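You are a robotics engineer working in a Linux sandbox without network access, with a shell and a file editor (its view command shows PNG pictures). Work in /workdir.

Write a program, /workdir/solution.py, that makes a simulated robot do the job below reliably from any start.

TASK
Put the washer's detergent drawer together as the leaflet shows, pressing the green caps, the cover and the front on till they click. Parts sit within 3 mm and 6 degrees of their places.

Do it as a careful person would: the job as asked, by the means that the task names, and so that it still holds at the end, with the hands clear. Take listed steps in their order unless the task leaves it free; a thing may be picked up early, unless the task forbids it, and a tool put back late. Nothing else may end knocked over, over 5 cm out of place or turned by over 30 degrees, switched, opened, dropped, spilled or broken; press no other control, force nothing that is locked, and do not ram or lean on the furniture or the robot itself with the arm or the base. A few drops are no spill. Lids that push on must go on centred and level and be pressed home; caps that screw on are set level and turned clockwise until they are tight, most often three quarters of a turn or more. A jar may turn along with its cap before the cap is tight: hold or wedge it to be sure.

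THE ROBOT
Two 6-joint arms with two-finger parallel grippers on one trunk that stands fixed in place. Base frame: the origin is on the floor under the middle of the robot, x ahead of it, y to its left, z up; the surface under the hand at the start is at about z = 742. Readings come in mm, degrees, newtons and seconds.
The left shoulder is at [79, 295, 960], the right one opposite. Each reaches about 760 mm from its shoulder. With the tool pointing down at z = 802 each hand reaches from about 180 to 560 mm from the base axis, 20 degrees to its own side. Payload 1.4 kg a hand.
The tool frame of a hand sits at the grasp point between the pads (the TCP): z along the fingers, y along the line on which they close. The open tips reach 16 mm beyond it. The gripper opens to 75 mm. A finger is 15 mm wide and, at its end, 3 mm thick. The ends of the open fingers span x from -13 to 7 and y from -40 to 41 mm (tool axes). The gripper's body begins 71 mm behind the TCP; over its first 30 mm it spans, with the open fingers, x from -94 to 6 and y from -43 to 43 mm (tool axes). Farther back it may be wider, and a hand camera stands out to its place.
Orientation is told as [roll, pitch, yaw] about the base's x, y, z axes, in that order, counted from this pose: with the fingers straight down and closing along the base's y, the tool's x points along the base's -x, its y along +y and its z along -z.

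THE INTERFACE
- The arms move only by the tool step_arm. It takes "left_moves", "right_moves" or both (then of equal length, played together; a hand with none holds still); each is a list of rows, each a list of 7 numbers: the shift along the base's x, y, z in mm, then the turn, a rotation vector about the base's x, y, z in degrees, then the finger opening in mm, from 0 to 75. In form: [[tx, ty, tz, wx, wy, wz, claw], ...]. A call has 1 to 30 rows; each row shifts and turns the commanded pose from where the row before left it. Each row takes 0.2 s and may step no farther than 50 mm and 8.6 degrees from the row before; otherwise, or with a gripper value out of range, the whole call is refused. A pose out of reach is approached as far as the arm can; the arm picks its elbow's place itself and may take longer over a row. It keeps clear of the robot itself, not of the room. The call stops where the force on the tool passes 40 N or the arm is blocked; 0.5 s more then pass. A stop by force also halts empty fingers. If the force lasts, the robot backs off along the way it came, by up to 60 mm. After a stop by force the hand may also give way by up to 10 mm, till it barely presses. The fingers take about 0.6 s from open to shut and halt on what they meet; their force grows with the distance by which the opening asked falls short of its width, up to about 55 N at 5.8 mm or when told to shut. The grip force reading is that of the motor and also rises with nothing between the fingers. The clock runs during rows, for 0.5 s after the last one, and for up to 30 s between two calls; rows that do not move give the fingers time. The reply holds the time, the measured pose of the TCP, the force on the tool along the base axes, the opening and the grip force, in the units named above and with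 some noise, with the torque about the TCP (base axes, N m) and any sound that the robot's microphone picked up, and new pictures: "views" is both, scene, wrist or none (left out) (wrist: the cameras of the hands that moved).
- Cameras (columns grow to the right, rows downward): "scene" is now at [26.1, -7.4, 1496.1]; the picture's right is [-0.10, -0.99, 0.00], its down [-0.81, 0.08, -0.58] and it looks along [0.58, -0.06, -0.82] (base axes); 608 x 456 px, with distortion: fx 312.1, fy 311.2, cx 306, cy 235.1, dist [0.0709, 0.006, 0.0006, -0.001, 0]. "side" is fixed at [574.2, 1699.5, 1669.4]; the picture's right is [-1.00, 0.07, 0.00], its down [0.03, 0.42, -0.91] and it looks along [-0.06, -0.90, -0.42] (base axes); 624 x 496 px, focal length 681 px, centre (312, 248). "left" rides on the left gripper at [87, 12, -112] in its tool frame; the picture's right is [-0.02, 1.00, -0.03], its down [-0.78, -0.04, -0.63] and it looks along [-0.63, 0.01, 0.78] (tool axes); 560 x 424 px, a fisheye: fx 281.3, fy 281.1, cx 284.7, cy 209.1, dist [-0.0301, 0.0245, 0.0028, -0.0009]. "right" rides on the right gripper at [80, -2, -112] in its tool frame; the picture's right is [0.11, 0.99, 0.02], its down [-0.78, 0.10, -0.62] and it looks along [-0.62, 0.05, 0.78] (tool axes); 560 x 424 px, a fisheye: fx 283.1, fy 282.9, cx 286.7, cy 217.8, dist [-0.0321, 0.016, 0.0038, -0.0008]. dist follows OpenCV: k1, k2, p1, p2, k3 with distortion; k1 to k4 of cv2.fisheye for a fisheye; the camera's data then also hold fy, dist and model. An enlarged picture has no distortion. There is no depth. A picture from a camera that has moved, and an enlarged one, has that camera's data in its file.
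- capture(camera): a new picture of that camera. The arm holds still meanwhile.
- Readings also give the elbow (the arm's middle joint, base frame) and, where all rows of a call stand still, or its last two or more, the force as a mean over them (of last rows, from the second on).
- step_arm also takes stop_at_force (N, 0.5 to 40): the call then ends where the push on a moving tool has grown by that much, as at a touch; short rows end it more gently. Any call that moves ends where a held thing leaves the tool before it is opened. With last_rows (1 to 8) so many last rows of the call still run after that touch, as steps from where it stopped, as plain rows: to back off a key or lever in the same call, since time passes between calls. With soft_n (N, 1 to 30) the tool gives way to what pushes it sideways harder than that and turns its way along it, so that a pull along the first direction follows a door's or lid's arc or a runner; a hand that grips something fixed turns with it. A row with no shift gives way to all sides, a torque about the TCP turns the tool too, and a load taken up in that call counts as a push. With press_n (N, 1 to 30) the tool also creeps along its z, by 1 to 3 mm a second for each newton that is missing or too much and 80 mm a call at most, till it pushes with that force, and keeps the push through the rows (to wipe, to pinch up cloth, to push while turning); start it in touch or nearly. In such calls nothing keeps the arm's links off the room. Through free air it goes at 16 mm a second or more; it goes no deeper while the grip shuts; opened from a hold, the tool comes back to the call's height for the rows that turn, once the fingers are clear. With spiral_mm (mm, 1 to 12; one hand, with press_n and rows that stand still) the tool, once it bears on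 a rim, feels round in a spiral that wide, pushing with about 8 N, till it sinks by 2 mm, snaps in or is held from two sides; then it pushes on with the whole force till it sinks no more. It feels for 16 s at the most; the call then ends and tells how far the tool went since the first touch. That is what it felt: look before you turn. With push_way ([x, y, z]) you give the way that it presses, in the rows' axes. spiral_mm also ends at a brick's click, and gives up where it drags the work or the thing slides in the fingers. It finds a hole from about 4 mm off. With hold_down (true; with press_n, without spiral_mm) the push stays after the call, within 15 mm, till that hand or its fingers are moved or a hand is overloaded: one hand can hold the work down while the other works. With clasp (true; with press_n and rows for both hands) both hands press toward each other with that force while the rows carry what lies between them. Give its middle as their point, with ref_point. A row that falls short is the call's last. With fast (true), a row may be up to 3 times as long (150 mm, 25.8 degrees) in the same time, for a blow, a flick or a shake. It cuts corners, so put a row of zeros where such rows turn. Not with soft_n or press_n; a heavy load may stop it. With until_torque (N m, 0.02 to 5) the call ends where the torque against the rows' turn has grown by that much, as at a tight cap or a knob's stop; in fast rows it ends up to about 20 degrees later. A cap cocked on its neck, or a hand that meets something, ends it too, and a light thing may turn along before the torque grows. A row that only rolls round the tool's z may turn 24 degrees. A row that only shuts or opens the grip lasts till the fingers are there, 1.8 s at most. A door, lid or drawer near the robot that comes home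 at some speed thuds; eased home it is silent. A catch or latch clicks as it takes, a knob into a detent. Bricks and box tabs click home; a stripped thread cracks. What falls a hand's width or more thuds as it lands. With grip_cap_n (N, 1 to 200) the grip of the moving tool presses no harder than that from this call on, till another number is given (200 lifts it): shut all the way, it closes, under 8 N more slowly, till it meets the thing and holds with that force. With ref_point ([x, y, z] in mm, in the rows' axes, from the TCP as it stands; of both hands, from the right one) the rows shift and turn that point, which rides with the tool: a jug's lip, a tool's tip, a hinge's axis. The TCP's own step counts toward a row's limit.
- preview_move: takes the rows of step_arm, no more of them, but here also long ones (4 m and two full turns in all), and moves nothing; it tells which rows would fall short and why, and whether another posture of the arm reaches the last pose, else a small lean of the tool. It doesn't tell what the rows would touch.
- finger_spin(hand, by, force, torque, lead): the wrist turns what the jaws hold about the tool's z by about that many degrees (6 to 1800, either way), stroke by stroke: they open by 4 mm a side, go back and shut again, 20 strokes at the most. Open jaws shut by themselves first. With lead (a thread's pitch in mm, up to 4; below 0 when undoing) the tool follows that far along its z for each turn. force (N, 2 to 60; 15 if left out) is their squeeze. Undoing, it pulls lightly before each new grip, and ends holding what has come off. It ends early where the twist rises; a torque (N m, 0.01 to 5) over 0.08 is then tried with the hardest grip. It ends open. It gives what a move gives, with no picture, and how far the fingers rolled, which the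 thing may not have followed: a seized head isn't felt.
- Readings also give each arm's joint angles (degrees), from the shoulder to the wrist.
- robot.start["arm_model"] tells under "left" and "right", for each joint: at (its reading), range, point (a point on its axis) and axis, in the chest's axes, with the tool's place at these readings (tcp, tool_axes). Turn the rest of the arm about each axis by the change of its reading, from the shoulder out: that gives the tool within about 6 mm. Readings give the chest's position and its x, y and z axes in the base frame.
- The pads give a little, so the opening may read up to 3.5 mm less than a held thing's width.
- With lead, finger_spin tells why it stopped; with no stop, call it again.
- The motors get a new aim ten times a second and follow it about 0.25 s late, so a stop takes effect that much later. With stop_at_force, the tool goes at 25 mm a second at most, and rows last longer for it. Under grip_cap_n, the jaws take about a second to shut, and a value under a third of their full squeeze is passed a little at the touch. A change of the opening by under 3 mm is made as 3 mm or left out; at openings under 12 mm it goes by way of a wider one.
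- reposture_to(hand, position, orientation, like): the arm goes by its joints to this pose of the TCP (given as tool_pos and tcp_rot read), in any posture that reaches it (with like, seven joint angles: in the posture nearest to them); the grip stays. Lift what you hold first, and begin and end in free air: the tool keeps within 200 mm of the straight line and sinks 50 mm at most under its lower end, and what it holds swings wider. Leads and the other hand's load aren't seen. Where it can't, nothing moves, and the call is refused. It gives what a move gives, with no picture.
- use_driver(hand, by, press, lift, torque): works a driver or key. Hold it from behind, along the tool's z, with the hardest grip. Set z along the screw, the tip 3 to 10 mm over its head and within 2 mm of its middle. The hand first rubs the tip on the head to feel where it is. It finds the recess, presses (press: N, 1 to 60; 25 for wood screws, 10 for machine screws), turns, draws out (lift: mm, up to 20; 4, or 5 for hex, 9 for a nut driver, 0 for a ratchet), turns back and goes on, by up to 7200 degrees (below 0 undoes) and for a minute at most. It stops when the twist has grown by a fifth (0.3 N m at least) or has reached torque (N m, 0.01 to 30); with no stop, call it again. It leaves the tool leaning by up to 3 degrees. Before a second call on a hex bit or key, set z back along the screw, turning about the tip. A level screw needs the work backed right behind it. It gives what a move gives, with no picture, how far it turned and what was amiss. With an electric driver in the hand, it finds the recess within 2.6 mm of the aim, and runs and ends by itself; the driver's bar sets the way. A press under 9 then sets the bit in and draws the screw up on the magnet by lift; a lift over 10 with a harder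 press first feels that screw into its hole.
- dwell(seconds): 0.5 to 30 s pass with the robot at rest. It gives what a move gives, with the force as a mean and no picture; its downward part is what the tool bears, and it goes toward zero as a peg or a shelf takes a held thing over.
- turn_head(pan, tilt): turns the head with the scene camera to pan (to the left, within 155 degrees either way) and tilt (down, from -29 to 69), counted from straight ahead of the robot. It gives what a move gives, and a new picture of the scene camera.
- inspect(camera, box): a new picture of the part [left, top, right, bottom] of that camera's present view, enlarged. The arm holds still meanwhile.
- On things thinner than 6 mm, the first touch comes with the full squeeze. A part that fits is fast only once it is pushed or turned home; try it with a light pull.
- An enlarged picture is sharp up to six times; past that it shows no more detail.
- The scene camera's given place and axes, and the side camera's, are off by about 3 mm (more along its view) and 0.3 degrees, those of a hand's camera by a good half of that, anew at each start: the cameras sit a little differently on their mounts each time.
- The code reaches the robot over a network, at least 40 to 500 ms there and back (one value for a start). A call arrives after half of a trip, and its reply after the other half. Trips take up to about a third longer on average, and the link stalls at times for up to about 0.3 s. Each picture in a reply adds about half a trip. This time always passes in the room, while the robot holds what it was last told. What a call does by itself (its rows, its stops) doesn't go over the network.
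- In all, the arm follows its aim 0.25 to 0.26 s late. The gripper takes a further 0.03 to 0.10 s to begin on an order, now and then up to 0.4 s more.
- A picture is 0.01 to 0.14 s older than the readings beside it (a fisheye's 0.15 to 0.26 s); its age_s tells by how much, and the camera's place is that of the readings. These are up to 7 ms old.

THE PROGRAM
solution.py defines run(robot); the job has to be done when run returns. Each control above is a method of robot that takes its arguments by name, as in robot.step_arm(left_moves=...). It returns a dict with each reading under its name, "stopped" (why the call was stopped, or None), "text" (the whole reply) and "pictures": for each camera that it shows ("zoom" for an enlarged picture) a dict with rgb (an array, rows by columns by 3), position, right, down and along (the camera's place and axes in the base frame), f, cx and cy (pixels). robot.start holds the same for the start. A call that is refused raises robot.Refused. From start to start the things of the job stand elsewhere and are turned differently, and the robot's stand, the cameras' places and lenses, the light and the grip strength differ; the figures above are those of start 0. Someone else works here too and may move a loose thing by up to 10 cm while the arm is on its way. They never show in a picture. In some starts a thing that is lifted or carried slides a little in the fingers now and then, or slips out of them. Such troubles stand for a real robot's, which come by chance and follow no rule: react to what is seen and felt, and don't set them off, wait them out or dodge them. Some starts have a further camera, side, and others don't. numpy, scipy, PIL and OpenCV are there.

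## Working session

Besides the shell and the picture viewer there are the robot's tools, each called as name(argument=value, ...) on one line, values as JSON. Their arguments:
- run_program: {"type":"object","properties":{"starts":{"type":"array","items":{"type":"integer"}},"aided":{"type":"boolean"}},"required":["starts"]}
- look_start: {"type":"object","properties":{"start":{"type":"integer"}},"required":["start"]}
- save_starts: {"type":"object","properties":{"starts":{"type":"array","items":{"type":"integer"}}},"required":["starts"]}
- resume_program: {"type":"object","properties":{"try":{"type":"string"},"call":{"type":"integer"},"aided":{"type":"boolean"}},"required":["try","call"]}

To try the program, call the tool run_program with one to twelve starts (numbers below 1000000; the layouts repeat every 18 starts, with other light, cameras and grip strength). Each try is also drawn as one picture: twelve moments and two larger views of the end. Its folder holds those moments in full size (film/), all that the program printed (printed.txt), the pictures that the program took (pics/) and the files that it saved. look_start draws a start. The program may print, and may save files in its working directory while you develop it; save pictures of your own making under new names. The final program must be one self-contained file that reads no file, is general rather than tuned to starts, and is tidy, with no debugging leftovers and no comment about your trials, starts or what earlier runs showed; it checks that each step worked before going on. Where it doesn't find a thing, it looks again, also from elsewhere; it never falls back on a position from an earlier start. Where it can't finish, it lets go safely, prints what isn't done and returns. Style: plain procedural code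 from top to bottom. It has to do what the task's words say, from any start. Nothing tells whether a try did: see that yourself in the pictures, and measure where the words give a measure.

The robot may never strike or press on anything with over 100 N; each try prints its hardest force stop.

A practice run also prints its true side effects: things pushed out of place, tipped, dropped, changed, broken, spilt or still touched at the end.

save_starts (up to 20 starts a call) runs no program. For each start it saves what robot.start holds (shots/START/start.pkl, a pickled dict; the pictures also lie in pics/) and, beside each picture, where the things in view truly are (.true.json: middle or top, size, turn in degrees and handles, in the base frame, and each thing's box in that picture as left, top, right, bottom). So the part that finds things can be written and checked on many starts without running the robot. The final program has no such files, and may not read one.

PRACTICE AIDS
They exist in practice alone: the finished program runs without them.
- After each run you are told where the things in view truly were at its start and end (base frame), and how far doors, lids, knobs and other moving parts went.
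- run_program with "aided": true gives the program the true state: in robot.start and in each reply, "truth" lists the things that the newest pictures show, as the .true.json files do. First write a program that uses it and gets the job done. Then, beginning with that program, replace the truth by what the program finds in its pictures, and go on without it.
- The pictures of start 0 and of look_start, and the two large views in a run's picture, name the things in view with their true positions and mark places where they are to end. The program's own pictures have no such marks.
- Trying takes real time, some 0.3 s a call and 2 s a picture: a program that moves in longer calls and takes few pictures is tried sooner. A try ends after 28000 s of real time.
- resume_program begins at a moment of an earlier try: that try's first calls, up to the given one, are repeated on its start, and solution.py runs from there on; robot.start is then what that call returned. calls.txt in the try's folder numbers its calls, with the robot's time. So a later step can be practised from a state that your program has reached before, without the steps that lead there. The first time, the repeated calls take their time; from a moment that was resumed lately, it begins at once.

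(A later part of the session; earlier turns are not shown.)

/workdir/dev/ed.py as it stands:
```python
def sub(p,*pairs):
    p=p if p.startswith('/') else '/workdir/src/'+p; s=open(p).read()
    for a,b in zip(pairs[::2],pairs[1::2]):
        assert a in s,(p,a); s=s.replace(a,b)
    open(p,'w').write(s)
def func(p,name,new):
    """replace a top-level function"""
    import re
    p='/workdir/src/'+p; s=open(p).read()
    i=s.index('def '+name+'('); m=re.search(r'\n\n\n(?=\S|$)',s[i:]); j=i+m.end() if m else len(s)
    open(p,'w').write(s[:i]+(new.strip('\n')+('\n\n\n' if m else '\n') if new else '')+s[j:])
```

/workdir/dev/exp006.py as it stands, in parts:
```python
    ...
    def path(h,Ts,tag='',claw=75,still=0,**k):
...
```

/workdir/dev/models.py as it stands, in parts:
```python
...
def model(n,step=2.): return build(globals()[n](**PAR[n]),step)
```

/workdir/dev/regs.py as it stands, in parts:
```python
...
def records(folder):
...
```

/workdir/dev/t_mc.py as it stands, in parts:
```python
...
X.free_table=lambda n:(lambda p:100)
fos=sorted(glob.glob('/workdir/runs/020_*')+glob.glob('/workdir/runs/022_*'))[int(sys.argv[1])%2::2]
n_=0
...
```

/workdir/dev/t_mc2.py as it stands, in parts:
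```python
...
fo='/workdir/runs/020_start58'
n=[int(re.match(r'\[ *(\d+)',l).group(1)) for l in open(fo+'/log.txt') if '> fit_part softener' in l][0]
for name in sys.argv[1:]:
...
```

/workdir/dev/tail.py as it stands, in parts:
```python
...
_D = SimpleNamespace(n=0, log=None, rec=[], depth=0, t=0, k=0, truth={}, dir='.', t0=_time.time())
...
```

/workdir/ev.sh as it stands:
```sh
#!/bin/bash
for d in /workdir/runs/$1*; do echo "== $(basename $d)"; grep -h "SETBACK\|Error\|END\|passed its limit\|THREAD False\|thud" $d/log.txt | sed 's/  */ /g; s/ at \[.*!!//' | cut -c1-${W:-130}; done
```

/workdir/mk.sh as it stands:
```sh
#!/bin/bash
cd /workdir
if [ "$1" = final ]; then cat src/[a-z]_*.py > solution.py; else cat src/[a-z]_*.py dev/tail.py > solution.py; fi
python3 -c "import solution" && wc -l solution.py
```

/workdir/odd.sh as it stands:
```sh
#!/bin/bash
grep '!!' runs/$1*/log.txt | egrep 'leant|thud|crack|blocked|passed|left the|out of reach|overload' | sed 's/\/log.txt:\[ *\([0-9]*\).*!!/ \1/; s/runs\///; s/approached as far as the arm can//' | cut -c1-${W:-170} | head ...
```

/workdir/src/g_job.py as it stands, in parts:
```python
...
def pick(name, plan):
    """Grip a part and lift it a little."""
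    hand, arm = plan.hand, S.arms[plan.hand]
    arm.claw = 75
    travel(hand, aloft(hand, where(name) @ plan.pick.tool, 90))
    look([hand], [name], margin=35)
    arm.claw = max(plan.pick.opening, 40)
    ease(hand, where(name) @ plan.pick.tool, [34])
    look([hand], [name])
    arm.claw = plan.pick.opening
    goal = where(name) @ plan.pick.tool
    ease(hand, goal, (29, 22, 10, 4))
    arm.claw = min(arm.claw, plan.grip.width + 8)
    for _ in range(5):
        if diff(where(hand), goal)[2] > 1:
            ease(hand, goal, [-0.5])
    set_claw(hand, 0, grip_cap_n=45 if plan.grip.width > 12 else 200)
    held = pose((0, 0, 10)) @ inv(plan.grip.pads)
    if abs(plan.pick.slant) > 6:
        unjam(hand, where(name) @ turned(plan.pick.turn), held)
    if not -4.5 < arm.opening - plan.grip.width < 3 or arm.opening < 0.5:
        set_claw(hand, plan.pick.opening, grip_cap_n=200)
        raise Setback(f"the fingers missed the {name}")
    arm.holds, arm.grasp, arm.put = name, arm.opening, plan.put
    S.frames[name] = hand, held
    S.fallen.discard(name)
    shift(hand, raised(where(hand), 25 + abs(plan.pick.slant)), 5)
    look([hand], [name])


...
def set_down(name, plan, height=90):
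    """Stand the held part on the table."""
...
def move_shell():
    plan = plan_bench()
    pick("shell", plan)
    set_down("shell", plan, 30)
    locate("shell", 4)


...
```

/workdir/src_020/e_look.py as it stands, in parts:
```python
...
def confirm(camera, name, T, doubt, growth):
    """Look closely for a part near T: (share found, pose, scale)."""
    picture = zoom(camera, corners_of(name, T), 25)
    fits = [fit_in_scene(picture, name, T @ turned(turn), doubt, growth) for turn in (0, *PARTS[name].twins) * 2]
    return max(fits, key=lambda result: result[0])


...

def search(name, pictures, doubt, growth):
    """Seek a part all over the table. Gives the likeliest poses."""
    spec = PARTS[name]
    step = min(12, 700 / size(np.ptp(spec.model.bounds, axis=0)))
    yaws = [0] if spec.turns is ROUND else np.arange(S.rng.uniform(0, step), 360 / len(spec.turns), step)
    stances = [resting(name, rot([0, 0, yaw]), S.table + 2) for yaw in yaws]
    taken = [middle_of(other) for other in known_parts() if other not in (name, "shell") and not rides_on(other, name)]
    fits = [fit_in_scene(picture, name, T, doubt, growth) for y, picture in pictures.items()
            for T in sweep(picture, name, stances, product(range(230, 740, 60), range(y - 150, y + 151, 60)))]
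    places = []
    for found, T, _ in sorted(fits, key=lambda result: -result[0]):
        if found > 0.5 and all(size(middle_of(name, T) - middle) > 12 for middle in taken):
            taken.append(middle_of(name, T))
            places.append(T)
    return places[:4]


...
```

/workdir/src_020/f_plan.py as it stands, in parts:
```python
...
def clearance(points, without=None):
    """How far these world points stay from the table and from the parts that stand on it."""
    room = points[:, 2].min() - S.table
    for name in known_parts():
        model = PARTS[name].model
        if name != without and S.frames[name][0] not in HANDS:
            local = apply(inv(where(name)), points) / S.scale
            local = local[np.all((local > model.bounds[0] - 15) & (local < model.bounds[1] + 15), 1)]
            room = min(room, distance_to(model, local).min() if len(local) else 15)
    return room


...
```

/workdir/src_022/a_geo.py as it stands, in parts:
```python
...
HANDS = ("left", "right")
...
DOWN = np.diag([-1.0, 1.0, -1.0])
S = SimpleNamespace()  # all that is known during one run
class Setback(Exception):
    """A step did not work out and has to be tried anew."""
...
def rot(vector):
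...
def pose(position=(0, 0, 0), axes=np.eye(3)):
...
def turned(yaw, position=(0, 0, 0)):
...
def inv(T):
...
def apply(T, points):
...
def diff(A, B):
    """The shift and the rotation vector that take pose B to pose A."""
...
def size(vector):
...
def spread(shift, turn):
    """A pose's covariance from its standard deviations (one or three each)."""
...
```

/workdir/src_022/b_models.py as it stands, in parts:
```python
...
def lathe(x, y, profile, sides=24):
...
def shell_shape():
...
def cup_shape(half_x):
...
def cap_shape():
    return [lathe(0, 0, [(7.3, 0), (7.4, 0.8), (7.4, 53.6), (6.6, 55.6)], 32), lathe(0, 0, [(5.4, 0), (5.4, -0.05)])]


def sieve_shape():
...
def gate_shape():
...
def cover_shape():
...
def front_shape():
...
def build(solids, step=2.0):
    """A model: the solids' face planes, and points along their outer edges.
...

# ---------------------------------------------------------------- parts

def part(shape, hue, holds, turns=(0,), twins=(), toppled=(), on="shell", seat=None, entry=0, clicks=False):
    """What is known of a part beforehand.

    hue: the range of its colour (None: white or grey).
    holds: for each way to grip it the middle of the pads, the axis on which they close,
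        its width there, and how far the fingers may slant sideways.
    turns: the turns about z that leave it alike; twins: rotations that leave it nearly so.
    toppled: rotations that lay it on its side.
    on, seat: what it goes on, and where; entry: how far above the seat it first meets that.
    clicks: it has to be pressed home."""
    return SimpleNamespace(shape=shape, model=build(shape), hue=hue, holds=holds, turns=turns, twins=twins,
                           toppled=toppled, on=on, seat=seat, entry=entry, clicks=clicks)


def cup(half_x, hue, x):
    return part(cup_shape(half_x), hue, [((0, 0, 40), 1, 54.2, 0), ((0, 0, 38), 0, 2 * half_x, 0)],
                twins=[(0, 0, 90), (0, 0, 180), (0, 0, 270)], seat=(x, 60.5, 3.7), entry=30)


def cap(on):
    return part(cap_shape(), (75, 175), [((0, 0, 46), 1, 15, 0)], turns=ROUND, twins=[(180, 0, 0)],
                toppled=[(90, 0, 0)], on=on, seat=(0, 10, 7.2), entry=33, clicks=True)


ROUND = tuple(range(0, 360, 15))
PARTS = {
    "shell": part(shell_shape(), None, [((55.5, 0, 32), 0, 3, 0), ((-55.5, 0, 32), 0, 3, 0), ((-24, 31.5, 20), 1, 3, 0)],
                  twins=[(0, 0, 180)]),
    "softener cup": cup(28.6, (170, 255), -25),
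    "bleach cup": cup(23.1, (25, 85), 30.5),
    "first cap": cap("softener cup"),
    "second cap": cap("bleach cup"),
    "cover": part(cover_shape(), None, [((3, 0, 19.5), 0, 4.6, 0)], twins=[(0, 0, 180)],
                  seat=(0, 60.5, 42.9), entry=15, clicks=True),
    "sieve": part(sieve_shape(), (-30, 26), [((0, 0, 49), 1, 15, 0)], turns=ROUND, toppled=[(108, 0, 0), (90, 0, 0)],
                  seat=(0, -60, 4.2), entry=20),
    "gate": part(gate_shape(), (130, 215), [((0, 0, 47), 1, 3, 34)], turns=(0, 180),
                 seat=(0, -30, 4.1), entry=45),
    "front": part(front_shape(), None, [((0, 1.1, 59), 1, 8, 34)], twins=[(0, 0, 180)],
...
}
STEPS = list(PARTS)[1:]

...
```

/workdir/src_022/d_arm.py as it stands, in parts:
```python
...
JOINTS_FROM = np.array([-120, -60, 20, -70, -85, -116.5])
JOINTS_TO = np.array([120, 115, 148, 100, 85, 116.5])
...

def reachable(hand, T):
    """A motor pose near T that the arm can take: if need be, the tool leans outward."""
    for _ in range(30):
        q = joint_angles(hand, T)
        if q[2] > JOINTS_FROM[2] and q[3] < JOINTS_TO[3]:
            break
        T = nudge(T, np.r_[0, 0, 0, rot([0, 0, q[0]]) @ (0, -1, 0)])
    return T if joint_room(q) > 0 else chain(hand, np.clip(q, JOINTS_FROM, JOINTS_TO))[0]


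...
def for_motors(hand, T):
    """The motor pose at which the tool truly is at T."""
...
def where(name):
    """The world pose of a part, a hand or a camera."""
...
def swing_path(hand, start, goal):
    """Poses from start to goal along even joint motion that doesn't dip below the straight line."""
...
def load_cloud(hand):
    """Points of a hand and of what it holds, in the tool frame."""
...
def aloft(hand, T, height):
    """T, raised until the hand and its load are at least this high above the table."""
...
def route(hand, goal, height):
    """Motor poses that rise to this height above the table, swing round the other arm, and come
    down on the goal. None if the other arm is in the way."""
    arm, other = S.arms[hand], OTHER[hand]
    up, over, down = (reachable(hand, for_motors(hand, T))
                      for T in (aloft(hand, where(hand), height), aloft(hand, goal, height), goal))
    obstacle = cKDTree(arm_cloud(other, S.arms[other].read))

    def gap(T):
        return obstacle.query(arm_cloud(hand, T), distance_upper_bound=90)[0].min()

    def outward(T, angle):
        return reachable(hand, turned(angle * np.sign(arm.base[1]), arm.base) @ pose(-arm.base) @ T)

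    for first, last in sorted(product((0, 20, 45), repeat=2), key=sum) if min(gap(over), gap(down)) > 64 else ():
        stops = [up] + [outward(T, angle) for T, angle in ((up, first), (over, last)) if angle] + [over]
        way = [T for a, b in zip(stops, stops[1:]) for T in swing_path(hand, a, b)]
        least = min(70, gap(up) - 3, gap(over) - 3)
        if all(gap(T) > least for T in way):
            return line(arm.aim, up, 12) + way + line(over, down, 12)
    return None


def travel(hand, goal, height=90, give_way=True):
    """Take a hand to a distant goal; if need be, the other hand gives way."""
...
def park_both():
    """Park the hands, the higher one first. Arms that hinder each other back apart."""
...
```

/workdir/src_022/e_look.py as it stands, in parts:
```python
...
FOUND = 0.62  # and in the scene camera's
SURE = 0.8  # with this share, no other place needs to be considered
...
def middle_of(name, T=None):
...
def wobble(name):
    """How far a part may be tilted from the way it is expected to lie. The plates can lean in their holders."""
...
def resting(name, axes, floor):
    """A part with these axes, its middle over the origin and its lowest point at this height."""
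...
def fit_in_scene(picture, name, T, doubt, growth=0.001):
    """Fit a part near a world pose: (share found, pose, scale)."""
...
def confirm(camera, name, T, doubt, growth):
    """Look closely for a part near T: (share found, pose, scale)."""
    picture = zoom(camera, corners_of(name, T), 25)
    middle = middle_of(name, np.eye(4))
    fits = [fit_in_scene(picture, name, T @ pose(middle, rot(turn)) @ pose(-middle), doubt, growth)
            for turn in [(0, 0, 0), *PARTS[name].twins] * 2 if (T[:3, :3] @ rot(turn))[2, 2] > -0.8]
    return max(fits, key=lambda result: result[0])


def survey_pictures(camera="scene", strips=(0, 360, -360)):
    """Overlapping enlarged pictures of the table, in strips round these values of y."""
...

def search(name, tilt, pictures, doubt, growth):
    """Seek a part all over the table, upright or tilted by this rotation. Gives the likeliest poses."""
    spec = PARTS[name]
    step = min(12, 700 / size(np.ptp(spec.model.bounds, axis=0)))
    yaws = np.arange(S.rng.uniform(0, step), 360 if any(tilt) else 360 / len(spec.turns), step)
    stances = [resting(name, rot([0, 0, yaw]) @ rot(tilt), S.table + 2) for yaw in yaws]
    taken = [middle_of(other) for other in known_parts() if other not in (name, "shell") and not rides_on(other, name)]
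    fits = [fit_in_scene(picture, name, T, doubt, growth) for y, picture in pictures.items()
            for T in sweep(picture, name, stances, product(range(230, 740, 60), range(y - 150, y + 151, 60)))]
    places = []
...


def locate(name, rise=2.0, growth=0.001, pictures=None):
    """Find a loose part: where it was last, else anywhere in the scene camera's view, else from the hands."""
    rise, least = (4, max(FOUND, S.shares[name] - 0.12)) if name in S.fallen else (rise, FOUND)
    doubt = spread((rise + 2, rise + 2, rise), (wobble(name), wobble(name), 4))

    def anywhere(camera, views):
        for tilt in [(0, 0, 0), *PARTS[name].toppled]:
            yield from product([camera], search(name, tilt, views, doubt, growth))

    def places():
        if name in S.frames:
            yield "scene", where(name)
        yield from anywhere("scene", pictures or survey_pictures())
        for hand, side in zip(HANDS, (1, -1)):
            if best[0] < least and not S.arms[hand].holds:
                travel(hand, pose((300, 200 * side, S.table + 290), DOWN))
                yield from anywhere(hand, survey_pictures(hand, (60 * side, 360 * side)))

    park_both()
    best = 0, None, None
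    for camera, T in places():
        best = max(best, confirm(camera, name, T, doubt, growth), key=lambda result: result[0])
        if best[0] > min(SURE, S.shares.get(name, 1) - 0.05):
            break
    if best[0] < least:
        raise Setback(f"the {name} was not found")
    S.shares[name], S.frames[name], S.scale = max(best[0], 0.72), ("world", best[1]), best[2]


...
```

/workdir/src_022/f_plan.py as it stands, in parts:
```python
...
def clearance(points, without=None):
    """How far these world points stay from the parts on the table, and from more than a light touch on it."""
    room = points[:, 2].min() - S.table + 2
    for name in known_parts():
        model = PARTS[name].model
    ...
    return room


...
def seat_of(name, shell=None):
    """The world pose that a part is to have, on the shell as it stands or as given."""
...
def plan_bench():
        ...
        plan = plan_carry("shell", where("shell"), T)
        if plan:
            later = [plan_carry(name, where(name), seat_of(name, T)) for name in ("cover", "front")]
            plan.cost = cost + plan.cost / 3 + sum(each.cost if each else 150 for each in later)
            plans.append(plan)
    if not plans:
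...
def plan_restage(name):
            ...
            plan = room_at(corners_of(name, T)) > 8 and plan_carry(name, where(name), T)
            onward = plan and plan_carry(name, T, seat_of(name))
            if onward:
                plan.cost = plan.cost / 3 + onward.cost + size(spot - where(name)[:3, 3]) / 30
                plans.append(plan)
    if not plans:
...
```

```bash
cd /workdir && python3 - <<'E'
import sys; sys.path.insert(0,'dev')
from ed import *
s=open('src/b_models.py').read()
i=s.index('# ---------------------------------------------------------------- parts'); j=s.index('STEPS = list')
s=s[:i]+'''# ---------------------------------------------------------------- parts

def part(shape, hue, holds, turns=(0,), twins=(), on="shell", seat=None, entry=0, clicks=False):
    """What is known of a part beforehand.

    hue: the range of its colour (None: white or grey).
    holds: for each way to grip it the middle of the pads, the axis on which they close,
        its width there, and how far the fingers may slant sideways.
    turns: the turns about z that leave it alike; twins: those that leave it nearly so.
    on, seat: what it goes on, and where; entry: how far above the seat it first meets that.
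    clicks: it has to be pressed home."""
    return SimpleNamespace(shape=shape, model=build(shape), hue=hue, holds=holds, turns=turns, twins=twins,
                           on=on, seat=seat, entry=entry, clicks=clicks)


def cup(half_x, hue, seat_x):
    return part(cup_shape(half_x), hue, twins=(90, 180, 270), seat=(seat_x, 60.5, 3.7), entry=30,
                holds=[((0, 0, 40), 1, 54.2, 0), ((0, 0, 38), 0, 2 * half_x, 0)])


def cap(on):
    return part(cap_shape(), (75, 175), turns=ROUND, on=on, seat=(0, 10, 7.2), entry=33, clicks=True,
                holds=[((0, 0, 46), 1, 15, 0)])


ROUND = tuple(range(0, 360, 15))
PARTS = {  # in the leaflet's order
    "shell": part(shell_shape(), None, twins=(180,),
                  holds=[((55.5, 0, 32), 0, 3, 0), ((-55.5, 0, 32), 0, 3, 0), ((-24, 31.5, 20), 1, 3, 0)]),
    "softener cup": cup(28.6, (170, 255), -25),
    "bleach cup": cup(23.1, (25, 85), 30.5),
    "first cap": cap("softener cup"),
    "second cap": cap("bleach cup"),
    "cover": part(cover_shape(), None, twins=(180,), seat=(0, 60.5, 42.9), entry=15, clicks=True,
                  holds=[((3, 0, 19.5), 0, 4.6, 0)]),
    "sieve": part(sieve_shape(), (-30, 26), turns=ROUND, seat=(0, -60, 4.2), entry=20,
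                  holds=[((0, 0, 49), 1, 15, 0)]),
    "gate": part(gate_shape(), (130, 215), turns=(0, 180), seat=(0, -30, 4.1), entry=45,
                 holds=[((0, 0, 47), 1, 3, 34)]),
    "front": part(front_shape(), None, twins=(180,), seat=(0, -97.1, 1.1), entry=49.2, clicks=True,
                  holds=[((0, 1.1, 59), 1, 8, 34)]),
}
'''+s[j:]
open('src/b_models.py','w').write(s)
sub('b_models.py',''', lathe(0, 0, [(5.4, 0), (5.4, -0.05)])]''',']')
sub('e_look.py','''    middle = middle_of(name, np.eye(4))
    fits = [fit_in_scene(picture, name, T @ pose(middle, rot(turn)) @ pose(-middle), doubt, growth)
            for turn in [(0, 0, 0), *PARTS[name].twins] * 2 if (T[:3, :3] @ rot(turn))[2, 2] > -0.8]
''','''    fits = [fit_in_scene(picture, name, T @ turned(turn), doubt, growth) for turn in (0, *PARTS[name].twins) * 2]
''','''def search(name, tilt, pictures, doubt, growth):
    """Seek a part all over the table, upright or tilted by this rotation. Gives the likeliest poses."""
    spec = PARTS[name]
    step = min(12, 700 / size(np.ptp(spec.model.bounds, axis=0)))
    yaws = np.arange(S.rng.uniform(0, step), 360 if any(tilt) else 360 / len(spec.turns), step)
    stances = [resting(name, rot([0, 0, yaw]) @ rot(tilt), S.table + 2) for yaw in yaws]
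''','''def search(name, pictures, doubt, growth):
    """Seek a part all over the table. Gives the likeliest poses."""
    spec = PARTS[name]
    step = min(12, 700 / size(np.ptp(spec.model.bounds, axis=0)))
    yaws = np.arange(S.rng.uniform(0, step), 360 / len(spec.turns), step)
    stances = [turned(yaw, (0, 0, S.table + 2)) for yaw in yaws]
''')
func('e_look.py','resting','')
func('e_look.py','locate','''
def locate(name, rise=2.0, growth=0.001, pictures=None):
    """Find a loose part: where it was last, else anywhere in the scene camera's view, else from the hands."""
    rise, least = (4, max(FOUND, S.shares[name] - 0.15)) if name in S.fallen else (rise, FOUND)
    doubt = spread((rise + 2, rise + 2, rise), (wobble(name), wobble(name), 4))

    def places():
        if name in S.frames:
            yield "scene", where(name)
        yield from product(["scene"], search(name, pictures or survey_pictures(), doubt, growth))
        for hand, side in zip(HANDS, (1, -1)):
            if best[0] < least and not S.arms[hand].holds:
                S.arms[hand].claw = 75
                travel(hand, pose((380, 200 * side, S.table + 260), rot([0, -45, 0]) @ DOWN))
                views = survey_pictures(hand, (60 * side, 360 * side))
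                yield from product([hand], search(name, views, doubt * 4, growth))

    park_both()
    best = 0, None, None
    for camera, T in places():
        result = confirm(camera, name, T, doubt + (camera in HANDS) * spread(8, 3), growth)
        best = max(best, result, key=lambda result: result[0])
        if best[0] > min(SURE, S.shares.get(name, 1) - 0.05):
            break
    if best[0] < least:
        raise Setback(f"the {name} was not found")
    S.shares[name], S.frames[name], S.scale = max(best[0], 0.72), ("world", best[1]), best[2]
''')
sub('f_plan.py','''    room = points[:, 2].min() - S.table + 2
''','''    room = points[:, 2].min() - S.table
''','''How far these world points stay from the parts on the table, and from more than a light touch on it."""''','''How far these world points stay from the table and from the parts that stand on it."""''',
'''            onward = plan and plan_carry(name, T, seat_of(name))
            if onward:
                plan.cost = plan.cost / 3 + onward.cost + size(spot - where(name)[:3, 3]) / 30
''','''            if plan:
                onward = plan_carry(name, T, seat_of(name))
                plan.cost = plan.cost / 3 + (onward.cost if onward else 200) + size(spot - where(name)[:3, 3]) / 30
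''')
sub('d_arm.py','def reachable(hand, T):','def reachable(hand, T, margin=0):',
'if q[2] > JOINTS_FROM[2] and q[3] < JOINTS_TO[3]:','if q[2] > JOINTS_FROM[2] + 2 * margin and q[3] < JOINTS_TO[3] - margin:',
'''    up, over, down = (reachable(hand, for_motors(hand, T))
                      for T in (aloft(hand, where(hand), height), aloft(hand, goal, height), goal))
''','''    up, over, down = (reachable(hand, for_motors(hand, T), 3)
                      for T in (aloft(hand, where(hand), height), aloft(hand, goal, height), goal))
''')
sub('g_job.py','''        if diff(where(hand), goal)[2] > 1:
''','''        if not -2 < diff(where(hand), goal)[2] < 1:
''','''    set_down("shell", plan, 30)
''','''    goal = plan.end @ inv(S.frames["shell"][1])
    low_way = swing_path(plan.hand, aloft(plan.hand, where(plan.hand), 30), aloft(plan.hand, goal, 30))
    set_down("shell", plan, 30 if all(clearance(apply(T, load_cloud(plan.hand))) > 6 for T in low_way) else 80)
''')
E
cat > dev/inject.py <<'E'
_D.blind = {'front', 'bleach cup'}; _D.restage = {'front', 'cover', 'sieve'}; _D.stuck = {'second cap': 3}
_c0, _p0, _i0 = confirm, plan_carry, insert
def confirm(cam, name, *a):
    r = _c0(cam, name, *a)
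    return (r[0] * 0.5, *r[1:]) if cam == 'scene' and name in _D.blind and name not in S.frames else r
def plan_carry(name, *a):
    import sys
    if name in _D.restage and sys._getframe(1).f_code.co_name == 'fit_part': _D.restage.remove(name); return None
    return _p0(name, *a)
def insert(hand):
    n = S.arms[hand].holds
    if _D.stuck.get(n): _D.stuck[n] -= 1; raise Setback('injected')
    return _i0(hand)
E
./mk.sh; cat > dev/t_low.py <<'E'
from regs import *
import glob,re
for fo in sorted(glob.glob('/workdir/runs/020_*')+glob.glob('/workdir/runs/022_*')):
    L=open(fo+'/log.txt').read(); n=int(re.search(r'\[ *(\d+).*> set_down shell',L).group(1))
    e=np.array(re.findall(r'plan_bench.*end \[(.*?)\]',L[:L.index('> set_down shell')])[-1].split(),float)
    rec=[r for r in records(fo.split('/')[-1]) if r[0]==n][0]; vars(S).update(rec[3]); h=S.frames['shell'][0]
    goal=turned(e[5],e[:3])@inv(S.frames['shell'][1]); w=swing_path(h,aloft(h,where(h),30),aloft(h,goal,30))
    print(fo[-2:],'%.0f'%min(clearance(apply(T,load_cloud(h))) for T in w),end=' | ')
E
cd dev; python3 t_low.py
```

```text
1634 solution.py
49 15 | 50 15 | 51 15 | 54 15 | 55 15 | 56 15 | 58 2 | 60 15 | 61 15 | 62 15 | 64 15 | 71 8 | 01 15 | 66 15 | 67 15 | 68 15 | 69 15 | 70 15 | 72 15 | 75 15 | 77 15 | 81 15 | 83 15 | 88 15 | 
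```

```bash
cd /workdir && python3 - <<'E'
import sys; sys.path.insert(0,'dev')
from ed import *
sub('e_look.py','''                travel(hand, pose((380, 200 * side, S.table + 260), rot([0, -45, 0]) @ DOWN))
                views = survey_pictures(hand, (60 * side, 360 * side))
                yield from product([hand], search(name, views, doubt * 4, growth))
''','''                travel(hand, pose((300, 200 * side, S.table + 290), DOWN))
                views = survey_pictures(hand, (60 * side, 360 * side))
                yield from product([hand], search(name, views, doubt(hand), growth))
''','''    doubt = spread((rise + 2, rise + 2, rise), (wobble(name), wobble(name), 4))

''','''
    def doubt(camera):
        return spread((rise + 2, rise + 2, rise), (wobble(name), wobble(name), 4)) + (camera in HANDS) * spread(5, 1.5)

''','survey_pictures(), doubt, growth','survey_pictures(), doubt("scene"), growth',
'''        result = confirm(camera, name, T, doubt + (camera in HANDS) * spread(8, 3), growth)
        best = max(best, result, key=lambda result: result[0])
''','''        best = max(best, confirm(camera, name, T, doubt(camera), growth), key=lambda result: result[0])
''')
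E
./mk.sh
```

```text
1635 solution.py
```

run_program(starts=[58,59,65,71])

```text
start 58: the program ran to its end; ended at 568 s after 164 calls; force stops 0; side effects: none; picture: runs/023_start58/film.png
truly, at the start (base frame, mm): detergent drawer shell middle [506.0, 29.0, 758.0], turned 96.0 degrees; softener cup middle [539.0, 174.0, 760.0], turned 96.0 degrees; bleach cup middle [559.0, 257.0, 760.0], turned 24.0 degrees; liquid gate middle [602.0, -225.0, 767.0], turned -106.0 degrees; powder sieve middle [469.0, 180.0, 766.0], turned 34.0 degrees; siphon cap middle [468.0, 295.0, 764.0], turned -68.0 degrees; siphon cap middle [481.0, 245.0, 764.0], turned -133.0 degrees; cup cover middle [530.0, -243.0, 750.0], turned 96.0 degrees; drawer front middle [649.0, -217.0, 769.0], turned -80.0 degrees; grey cup tray middle [517.0, 218.0, 742.0], turned -92.0 degrees; grey panel tray middle [584.0, -228.0, 741.0], turned -80.0 degrees; green t-shirt middle [518.0, 544.0, 768.0], its own corners (two of the hem, then the upper outer ends) [[438.0, 541.0, 736.0], [511.0, 566.0, 735.0], [545.0, 448.0, 734.0], [452.0, 610.0, 736.0]], the middle of its top edge [616.0, 501.0, 735.0], 17% lying open
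truly, at the end (base frame, mm): detergent drawer shell middle [506.0, 29.0, 758.0], turned 96.0 degrees; softener cup middle [539.0, 174.0, 760.0], turned 96.0 degrees; bleach cup middle [559.0, 257.0, 760.0], turned 24.0 degrees; liquid gate middle [602.0, -225.0, 767.0], turned -106.0 degrees; powder sieve middle [469.0, 180.0, 766.0], turned 34.0 degrees; siphon cap middle [468.0, 295.0, 764.0], turned -68.0 degrees; siphon cap middle [481.0, 245.0, 764.0], turned -133.0 degrees; cup cover middle [530.0, -243.0, 750.0], turned 96.0 degrees; drawer front middle [649.0, -217.0, 769.0], turned -80.0 degrees; green t-shirt middle [518.0, 544.0, 768.0], its own corners (two of the hem, then the upper outer ends) [[438.0, 541.0, 736.0], [511.0, 566.0, 735.0], [545.0, 448.0, 734.0], [452.0, 610.0, 736.0]], the middle of its top edge [616.0, 501.0, 735.0], 17% lying open
Stopped because the bleach cup was not found. Not fitted: softener cup, bleach cup, first cap, second cap, cover, sieve, gate, front.
calls 164 cpu 310s wall 818s

start 59: the program ran to its end; ended at 711 s after 348 calls; force stops 0; side effects: none; picture: runs/023_start59/film.png
truly, at the start (base frame, mm): detergent drawer shell middle [538.0, 49.0, 760.0], turned -180.0 degrees; softener cup middle [510.0, 285.0, 762.0], turned -169.0 degrees; bleach cup middle [491.0, 354.0, 762.0], turned -81.0 degrees; liquid gate middle [537.0, -191.0, 769.0], turned 81.0 degrees; powder sieve middle [451.0, 257.0, 768.0], turned -14.0 degrees; siphon cap middle [427.0, 337.0, 766.0], turned -82.0 degrees; siphon cap middle [429.0, 296.0, 766.0], turned -133.0 degrees; cup cover middle [446.0, -174.0, 752.0], turned 84.0 degrees; drawer front middle [568.0, -197.0, 771.0], turned -92.0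 degrees; grey cup tray middle [484.0, 312.0, 744.0], turned -76.0 degrees; grey panel tray middle [504.0, -195.0, 743.0], turned -92.0 degrees
truly, at the end (base frame, mm): detergent drawer shell middle [336.0, -4.0, 760.0], turned -134.0 degrees; softener cup middle [394.0, -28.0, 762.0], turned -134.0 degrees; bleach cup middle [357.0, -65.0, 762.0], turned -134.0 degrees; liquid gate middle [536.0, -191.0, 769.0], turned 81.0 degrees; powder sieve middle [451.0, 257.0, 768.0], turned -14.0 degrees; siphon cap middle [401.0, -34.0, 773.0], turned -33.0 degrees; siphon cap middle [364.0, -72.0, 773.0], turned 90.0 degrees; cup cover middle [264.0, -139.0, 749.0], turned 125.0 degrees; drawer front middle [568.0, -197.0, 771.0], turned -92.0 degrees; grey cup tray middle [484.0, 312.0, 744.0], turned -76.0 degrees; green t-shirt middle [549.0, 604.0, 771.0], its own corners (two of the hem, then the upper outer ends) [[469.0, 608.0, 739.0], [544.0, 626.0, 737.0], [567.0, 505.0, 737.0], [489.0, 676.0, 739.0]], the middle of its top edge [642.0, 551.0, 737.0], 17% lying open
Stopped because the cover cannot be gripped where it lies. Not fitted: cover, sieve, gate, front.
calls 348 cpu 222s wall 1017s

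start 65: the program ran to its end; ended at 1067 s after 516 calls; force stops 0; side effects: none; picture: runs/023_start65/film.png
truly, at the start (base frame, mm): detergent drawer shell middle [454.0, 86.0, 757.0], turned 144.0 degrees; softener cup middle [526.0, 249.0, 759.0], turned -143.0 degrees; bleach cup middle [566.0, 324.0, 759.0], turned -154.0 degrees; liquid gate middle [505.0, -183.0, 767.0], turned 31.0 degrees; powder sieve middle [457.0, 278.0, 766.0], turned -97.0 degrees; siphon cap middle [490.0, 352.0, 764.0], turned -102.0 degrees; siphon cap middle [476.0, 326.0, 764.0], turned -69.0 degrees; cup cover middle [489.0, -122.0, 750.0], turned -167.0 degrees; drawer front middle [530.0, -224.0, 769.0], turned -149.0 degrees; grey cup tray middle [515.0, 298.0, 742.0], turned -106.0 degrees; grey panel tray middle [496.0, -169.0, 741.0], turned -149.0 degrees
truly, at the end (base frame, mm): detergent drawer shell middle [338.0, -3.0, 757.0], turned -135.0 degrees; softener cup middle [396.0, -27.0, 759.0], turned -135.0 degrees; bleach cup middle [359.0, -65.0, 759.0], turned -135.0 degrees; liquid gate middle [318.0, 18.0, 767.0], turned 45.0 degrees; powder sieve middle [297.0, 37.0, 766.0], turned -144.0 degrees; siphon cap middle [366.0, -72.0, 771.0], turned 115.0 degrees; siphon cap middle [403.0, -34.0, 771.0], turned -85.0 degrees; cup cover middle [379.0, -44.0, 787.0], turned -136.0 degrees; drawer front middle [272.0, 62.0, 766.0], turned -135.0 degrees
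calls 516 cpu 241s wall 1375s

start 71: the program ran to its end; ended at 1090 s after 532 calls; force stops 0; side effects: none; picture: runs/023_start71/film.png
truly, at the start (base frame, mm): detergent drawer shell middle [518.0, -124.0, 769.0], turned 176.0 degrees; softener cup middle [606.0, 71.0, 771.0], turned -114.0 degrees; bleach cup middle [620.0, 146.0, 771.0], turned 4.0 degrees; liquid gate middle [534.0, -339.0, 779.0], turned 77.0 degrees; powder sieve middle [542.0, 101.0, 778.0], turned -10.0 degrees; siphon cap middle [537.0, 182.0, 776.0], turned -122.0 degrees; siphon cap middle [556.0, 154.0, 776.0], turned -117.0 degrees; cup cover middle [472.0, -309.0, 762.0], turned 91.0 degrees; drawer front middle [582.0, -349.0, 781.0], turned 77.0 degrees; grey cup tray middle [584.0, 118.0, 753.0], turned -106.0 degrees; grey panel tray middle [516.0, -335.0, 752.0], turned -103.0 degrees
truly, at the end (base frame, mm): detergent drawer shell middle [339.0, -2.0, 769.0], turned 44.0 degrees; softener cup middle [280.0, 23.0, 771.0], turned 45.0 degrees; bleach cup middle [318.0, 61.0, 771.0], turned 45.0 degrees; liquid gate middle [359.0, -23.0, 779.0], turned 45.0 degrees; powder sieve middle [380.0, -44.0, 778.0], turned 21.0 degrees; siphon cap middle [273.0, 30.0, 783.0], turned 117.0 degrees; siphon cap middle [312.0, 68.0, 783.0], turned 105.0 degrees; cup cover middle [297.0, 40.0, 799.0], turned 45.0 degrees; drawer front middle [405.0, -70.0, 778.0], turned 44.0 degrees
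calls 532 cpu 236s wall 1422s
```

```bash
cd /workdir && ./ev.sh 023 | grep -v "END\|injected" | uniq -f2 | cut -c1-110; ./odd.sh 023; grep -h "CONFIRM.*\(left\|right\)" runs/023_*/log.txt | tr -s ' ' | cut -c1-190 | head -12;  W=170 ./lg.sh 023_start58 24 40; egrep "PLAN|CONFIRM cover|release|set_down" runs/023_start59/log.txt | tail -21 | head -9 | tr -s ' ' | cut -c1-170
```

```text
== 023_start58
[ 38 120s] SETBACK locate the bleach cup was not found
[ 57 179s] SETBACK locate the bleach cup was not found
[ 75 238s] SETBACK locate the bleach cup was not found
[ 94 302s] SETBACK locate the bleach cup was not found
[114 368s] SETBACK locate the bleach cup was not found
== 023_start59
[ 78 207s] SETBACK drive the shell slipped out of the fingers
[305 631s] SETBACK fit_part the cover had to be set down for a new grip
[313 647s] SETBACK pick the cover is not where it was expected
[328 659s] SETBACK plan_restage the cover cannot be gripped where it lies
== 023_start65
[142 336s] SETBACK pick the fingers missed the bleach cup
[317 668s] SETBACK fit_part the cover had to be set down for a new grip
[378 784s] SETBACK fit_part the sieve had to be set down for a new grip
[476 983s] SETBACK fit_part the front had to be set down for a new grip
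== 023_start71
[103 252s] SETBACK fit_part the softener cup had to be set down for a new grip
[181 399s] THREAD False 16 [ 1.8 -0.2 4.0 0.2] [ 0.4 -0.4 2.1 -0.4] [ 0.3 -0.4 -0.6 -0.1] [ 0.3 -0.5 -0.6 -0.1
[321 637s] SETBACK fit_part the cover had to be set down for a new grip
[386 763s] SETBACK fit_part the sieve had to be set down for a new grip
[487 990s] SETBACK fit_part the front had to be set down for a new grip
023_start59 78 stopped in row 6 (left hand): the held thing left the tool; the commanded pose is now the measured one
[ 31 103s] CONFIRM bleach cup left [0.66, 0.64, 0.62, 0.61, 0.58] [0.37, 0.43, 0.32, 0.41, 0.37, 0.42, 0.35, 0.41] [ 562.9 272.1 734.0 6.3 0.2 -158.1] 0.980 o031_bleachcup.jpg (0.6s)
[ 32 103s] CONFIRM bleach cup left [] [0.36, 0.33, 0.33, 0.3, 0.35, 0.33, 0.35, 0.35] [ 572.6 254.9 732.4 -2.4 -0.2 -155.3] 0.980 o032_bleachcup.jpg (0.8s)
[ 33 103s] CONFIRM bleach cup left [] [0.36, 0.39, 0.38, 0.38, 0.37, 0.35, 0.35, 0.39] [610.3 264.7 732.5 2.7 2.1 8.2] 0.980 o033_bleachcup.jpg (0.7s)
[ 34 103s] CONFIRM bleach cup left [] [0.37, 0.38, 0.36, 0.38, 0.34, 0.35, 0.36, 0.38] [ 596.2 262.2 747.5 -2.8 -2.5 -171.6] 0.980 o034_bleachcup.jpg (0.7s)
[ 38 120s] CONFIRM bleach cup right [0.51, 0.5, 0.49, 0.48, 0.47] [0.37, 0.33, 0.31, 0.32, 0.36, 0.3, 0.31, 0.32] [ 741.4 -127.6 732.8 -2.3 -2.7 99.1] 0.980 o038_bleachcup.jpg (0.6s)
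[ 49 161s] CONFIRM bleach cup left [0.64, 0.62, 0.61, 0.61, 0.59] [0.36, 0.42, 0.39, 0.43, 0.36, 0.45, 0.38, 0.39] [ 564.5 273.9 732.1 6.4 -0.0 -157.8] 0.980 o049_bleachcup.jpg (0.8s)
[ 50 161s] CONFIRM bleach cup left [] [0.36, 0.34, 0.35, 0.26, 0.36, 0.34, 0.35, 0.34] [ 572.2 256.0 733.3 -2.8 -0.2 -153.5] 0.980 o050_bleachcup.jpg (0.7s)
[ 51 161s] CONFIRM bleach cup left [] [0.42, 0.39, 0.34, 0.35, 0.37, 0.35, 0.35, 0.35] [614.0 271.2 730.8 1.2 -3.0 98.7] 0.980 o051_bleachcup.jpg (0.8s)
[ 55 179s] CONFIRM bleach cup right [0.51, 0.51, 0.51, 0.51, 0.49] [0.32, 0.32, 0.3, 0.29, 0.32, 0.32, 0.3, 0.29] [ 682.5 -299.8 742.9 0.2 3.8 80.0] 0.980 o055_bleachcup.jpg (0.6s)
[ 56 179s] CONFIRM bleach cup right [] [0.32, 0.31, 0.31, 0.33, 0.36, 0.31, 0.31, 0.3] [ 645.4 -292.9 745.7 -2.4 3.8 80.0] 0.980 o056_bleachcup.jpg (0.7s)
[ 57 179s] CONFIRM bleach cup right [] [0.34, 0.32, 0.35, 0.32, 0.37, 0.32, 0.35, 0.32] [ 741.5 -126.8 731.8 -1.5 -2.9 99.3] 0.980 o057_bleachcup.jpg (0.7s)
[ 68 221s] CONFIRM bleach cup left [0.66, 0.64, 0.62, 0.6, 0.59] [0.37, 0.41, 0.35, 0.4, 0.37, 0.41, 0.34, 0.4] [ 566.2 271.9 731.5 6.4 0.0 -160.0] 0.980 o068_bleachcup.jpg (0.6s)
25 > locate softener cup
25 search softener cup 1 (3.4s)
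26 CONFIRM softener cup scene [0.89, 0.89, 0.89, 0.88, 0.88] [0.9, 0.58, 0.76, 0.59, 0.9, 0.58, 0.76, 0.62] [533.9 175.9 741.0 0 0.4 96.4] 0.980 o026_softenercup.jpg (0.6
26 > locate bleach cup
26 search bleach cup 1 (10.3s)
27 CONFIRM bleach cup scene [0.82, 0.82, 0.82, 0.7, 0.69] [0.86, 0.49, 0.73, 0.45, 0.86, 0.49, 0.73, 0.46] [554.8 259.4 739.4 -0.4 0.2 25.2] 0.980 o027_bleachcup.jpg (0.7
30 search bleach cup 4 (6.4s)
31 CONFIRM bleach cup left [0.66, 0.64, 0.62, 0.61, 0.58] [0.37, 0.43, 0.32, 0.41, 0.37, 0.42, 0.35, 0.41] [562.9 272.1 734.0 6.3 0.2 -158.1] 0.980 o031_bleachcup.jpg (0.
32 CONFIRM bleach cup left [] [0.36, 0.33, 0.33, 0.3, 0.35, 0.33, 0.35, 0.35] [572.6 254.9 732.4 -2.4 -0.2 -155.3] 0.980 o032_bleachcup.jpg (0.8s)
33 CONFIRM bleach cup left [] [0.36, 0.39, 0.38, 0.38, 0.37, 0.35, 0.35, 0.39] [610.3 264.7 732.5 2.7 2.1 8.2] 0.980 o033_bleachcup.jpg (0.7s)
34 CONFIRM bleach cup left [] [0.37, 0.38, 0.36, 0.38, 0.34, 0.35, 0.36, 0.38] [596.2 262.2 747.5 -2.8 -2.5 -171.6] 0.980 o034_bleachcup.jpg (0.7s)
37 search bleach cup 1 (7.6s)
38 CONFIRM bleach cup right [0.51, 0.5, 0.49, 0.48, 0.47] [0.37, 0.33, 0.31, 0.32, 0.36, 0.3, 0.31, 0.32] [741.4 -127.6 732.8 -2.3 -2.7 99.1] 0.980 o038_bleachcup.jpg (0.
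38 SETBACK locate the bleach cup was not found
38 > let_go
40 > locate shell
[286 595s] PLAN right cost 7 lean 0 w 4 pick 0/24 put 0/14 end [ 300.0 -220.0 735.5 0.0 0.0 120.0]
[298 616s] > set_down cover
[303 627s] > release right 19.7
[308 638s] CONFIRM cover scene [] [0.92, 0.66, 0.92, 0.66] [ 301.0 -218.2 735.8 -0.2 0.0 120.3] 0.951 o308_cover.jpg (0.4s)
[308 638s] PLAN right cost 2 lean 0 w 4 pick 0/24 put 2/14 end [ 377.7 -38.8 775.9 -0.1 0.1 -134.2]
[316 659s] CONFIRM cover scene [] [0.12, 0.13, 0.12, 0.13] [ 297.5 -212.9 735.3 0.2 -0.1 -68.1] 0.951 o316_cover.jpg (0.4s)
[320 659s] CONFIRM cover scene [0.57, 0.56, 0.55, 0.55, 0.55] [0.5, 0.48, 0.5, 0.48] [ 566.5 -176.7 738.0 0.0 0.2 80.5] 0.951 o320_cover.jpg (0.2s)
[321 659s] CONFIRM cover scene [] [0.61, 0.67, 0.52, 0.49] [ 565.7 -194.5 735.0 0.0 0.0 81.1] 0.951 o321_cover.jpg (0.2s)
[322 659s] CONFIRM cover scene [] [0.66, 0.65, 0.66, 0.64] [ 566.3 -194.8 734.0 0.1 0.0 81.0] 0.951 o322_cover.jpg (0.2s)
```

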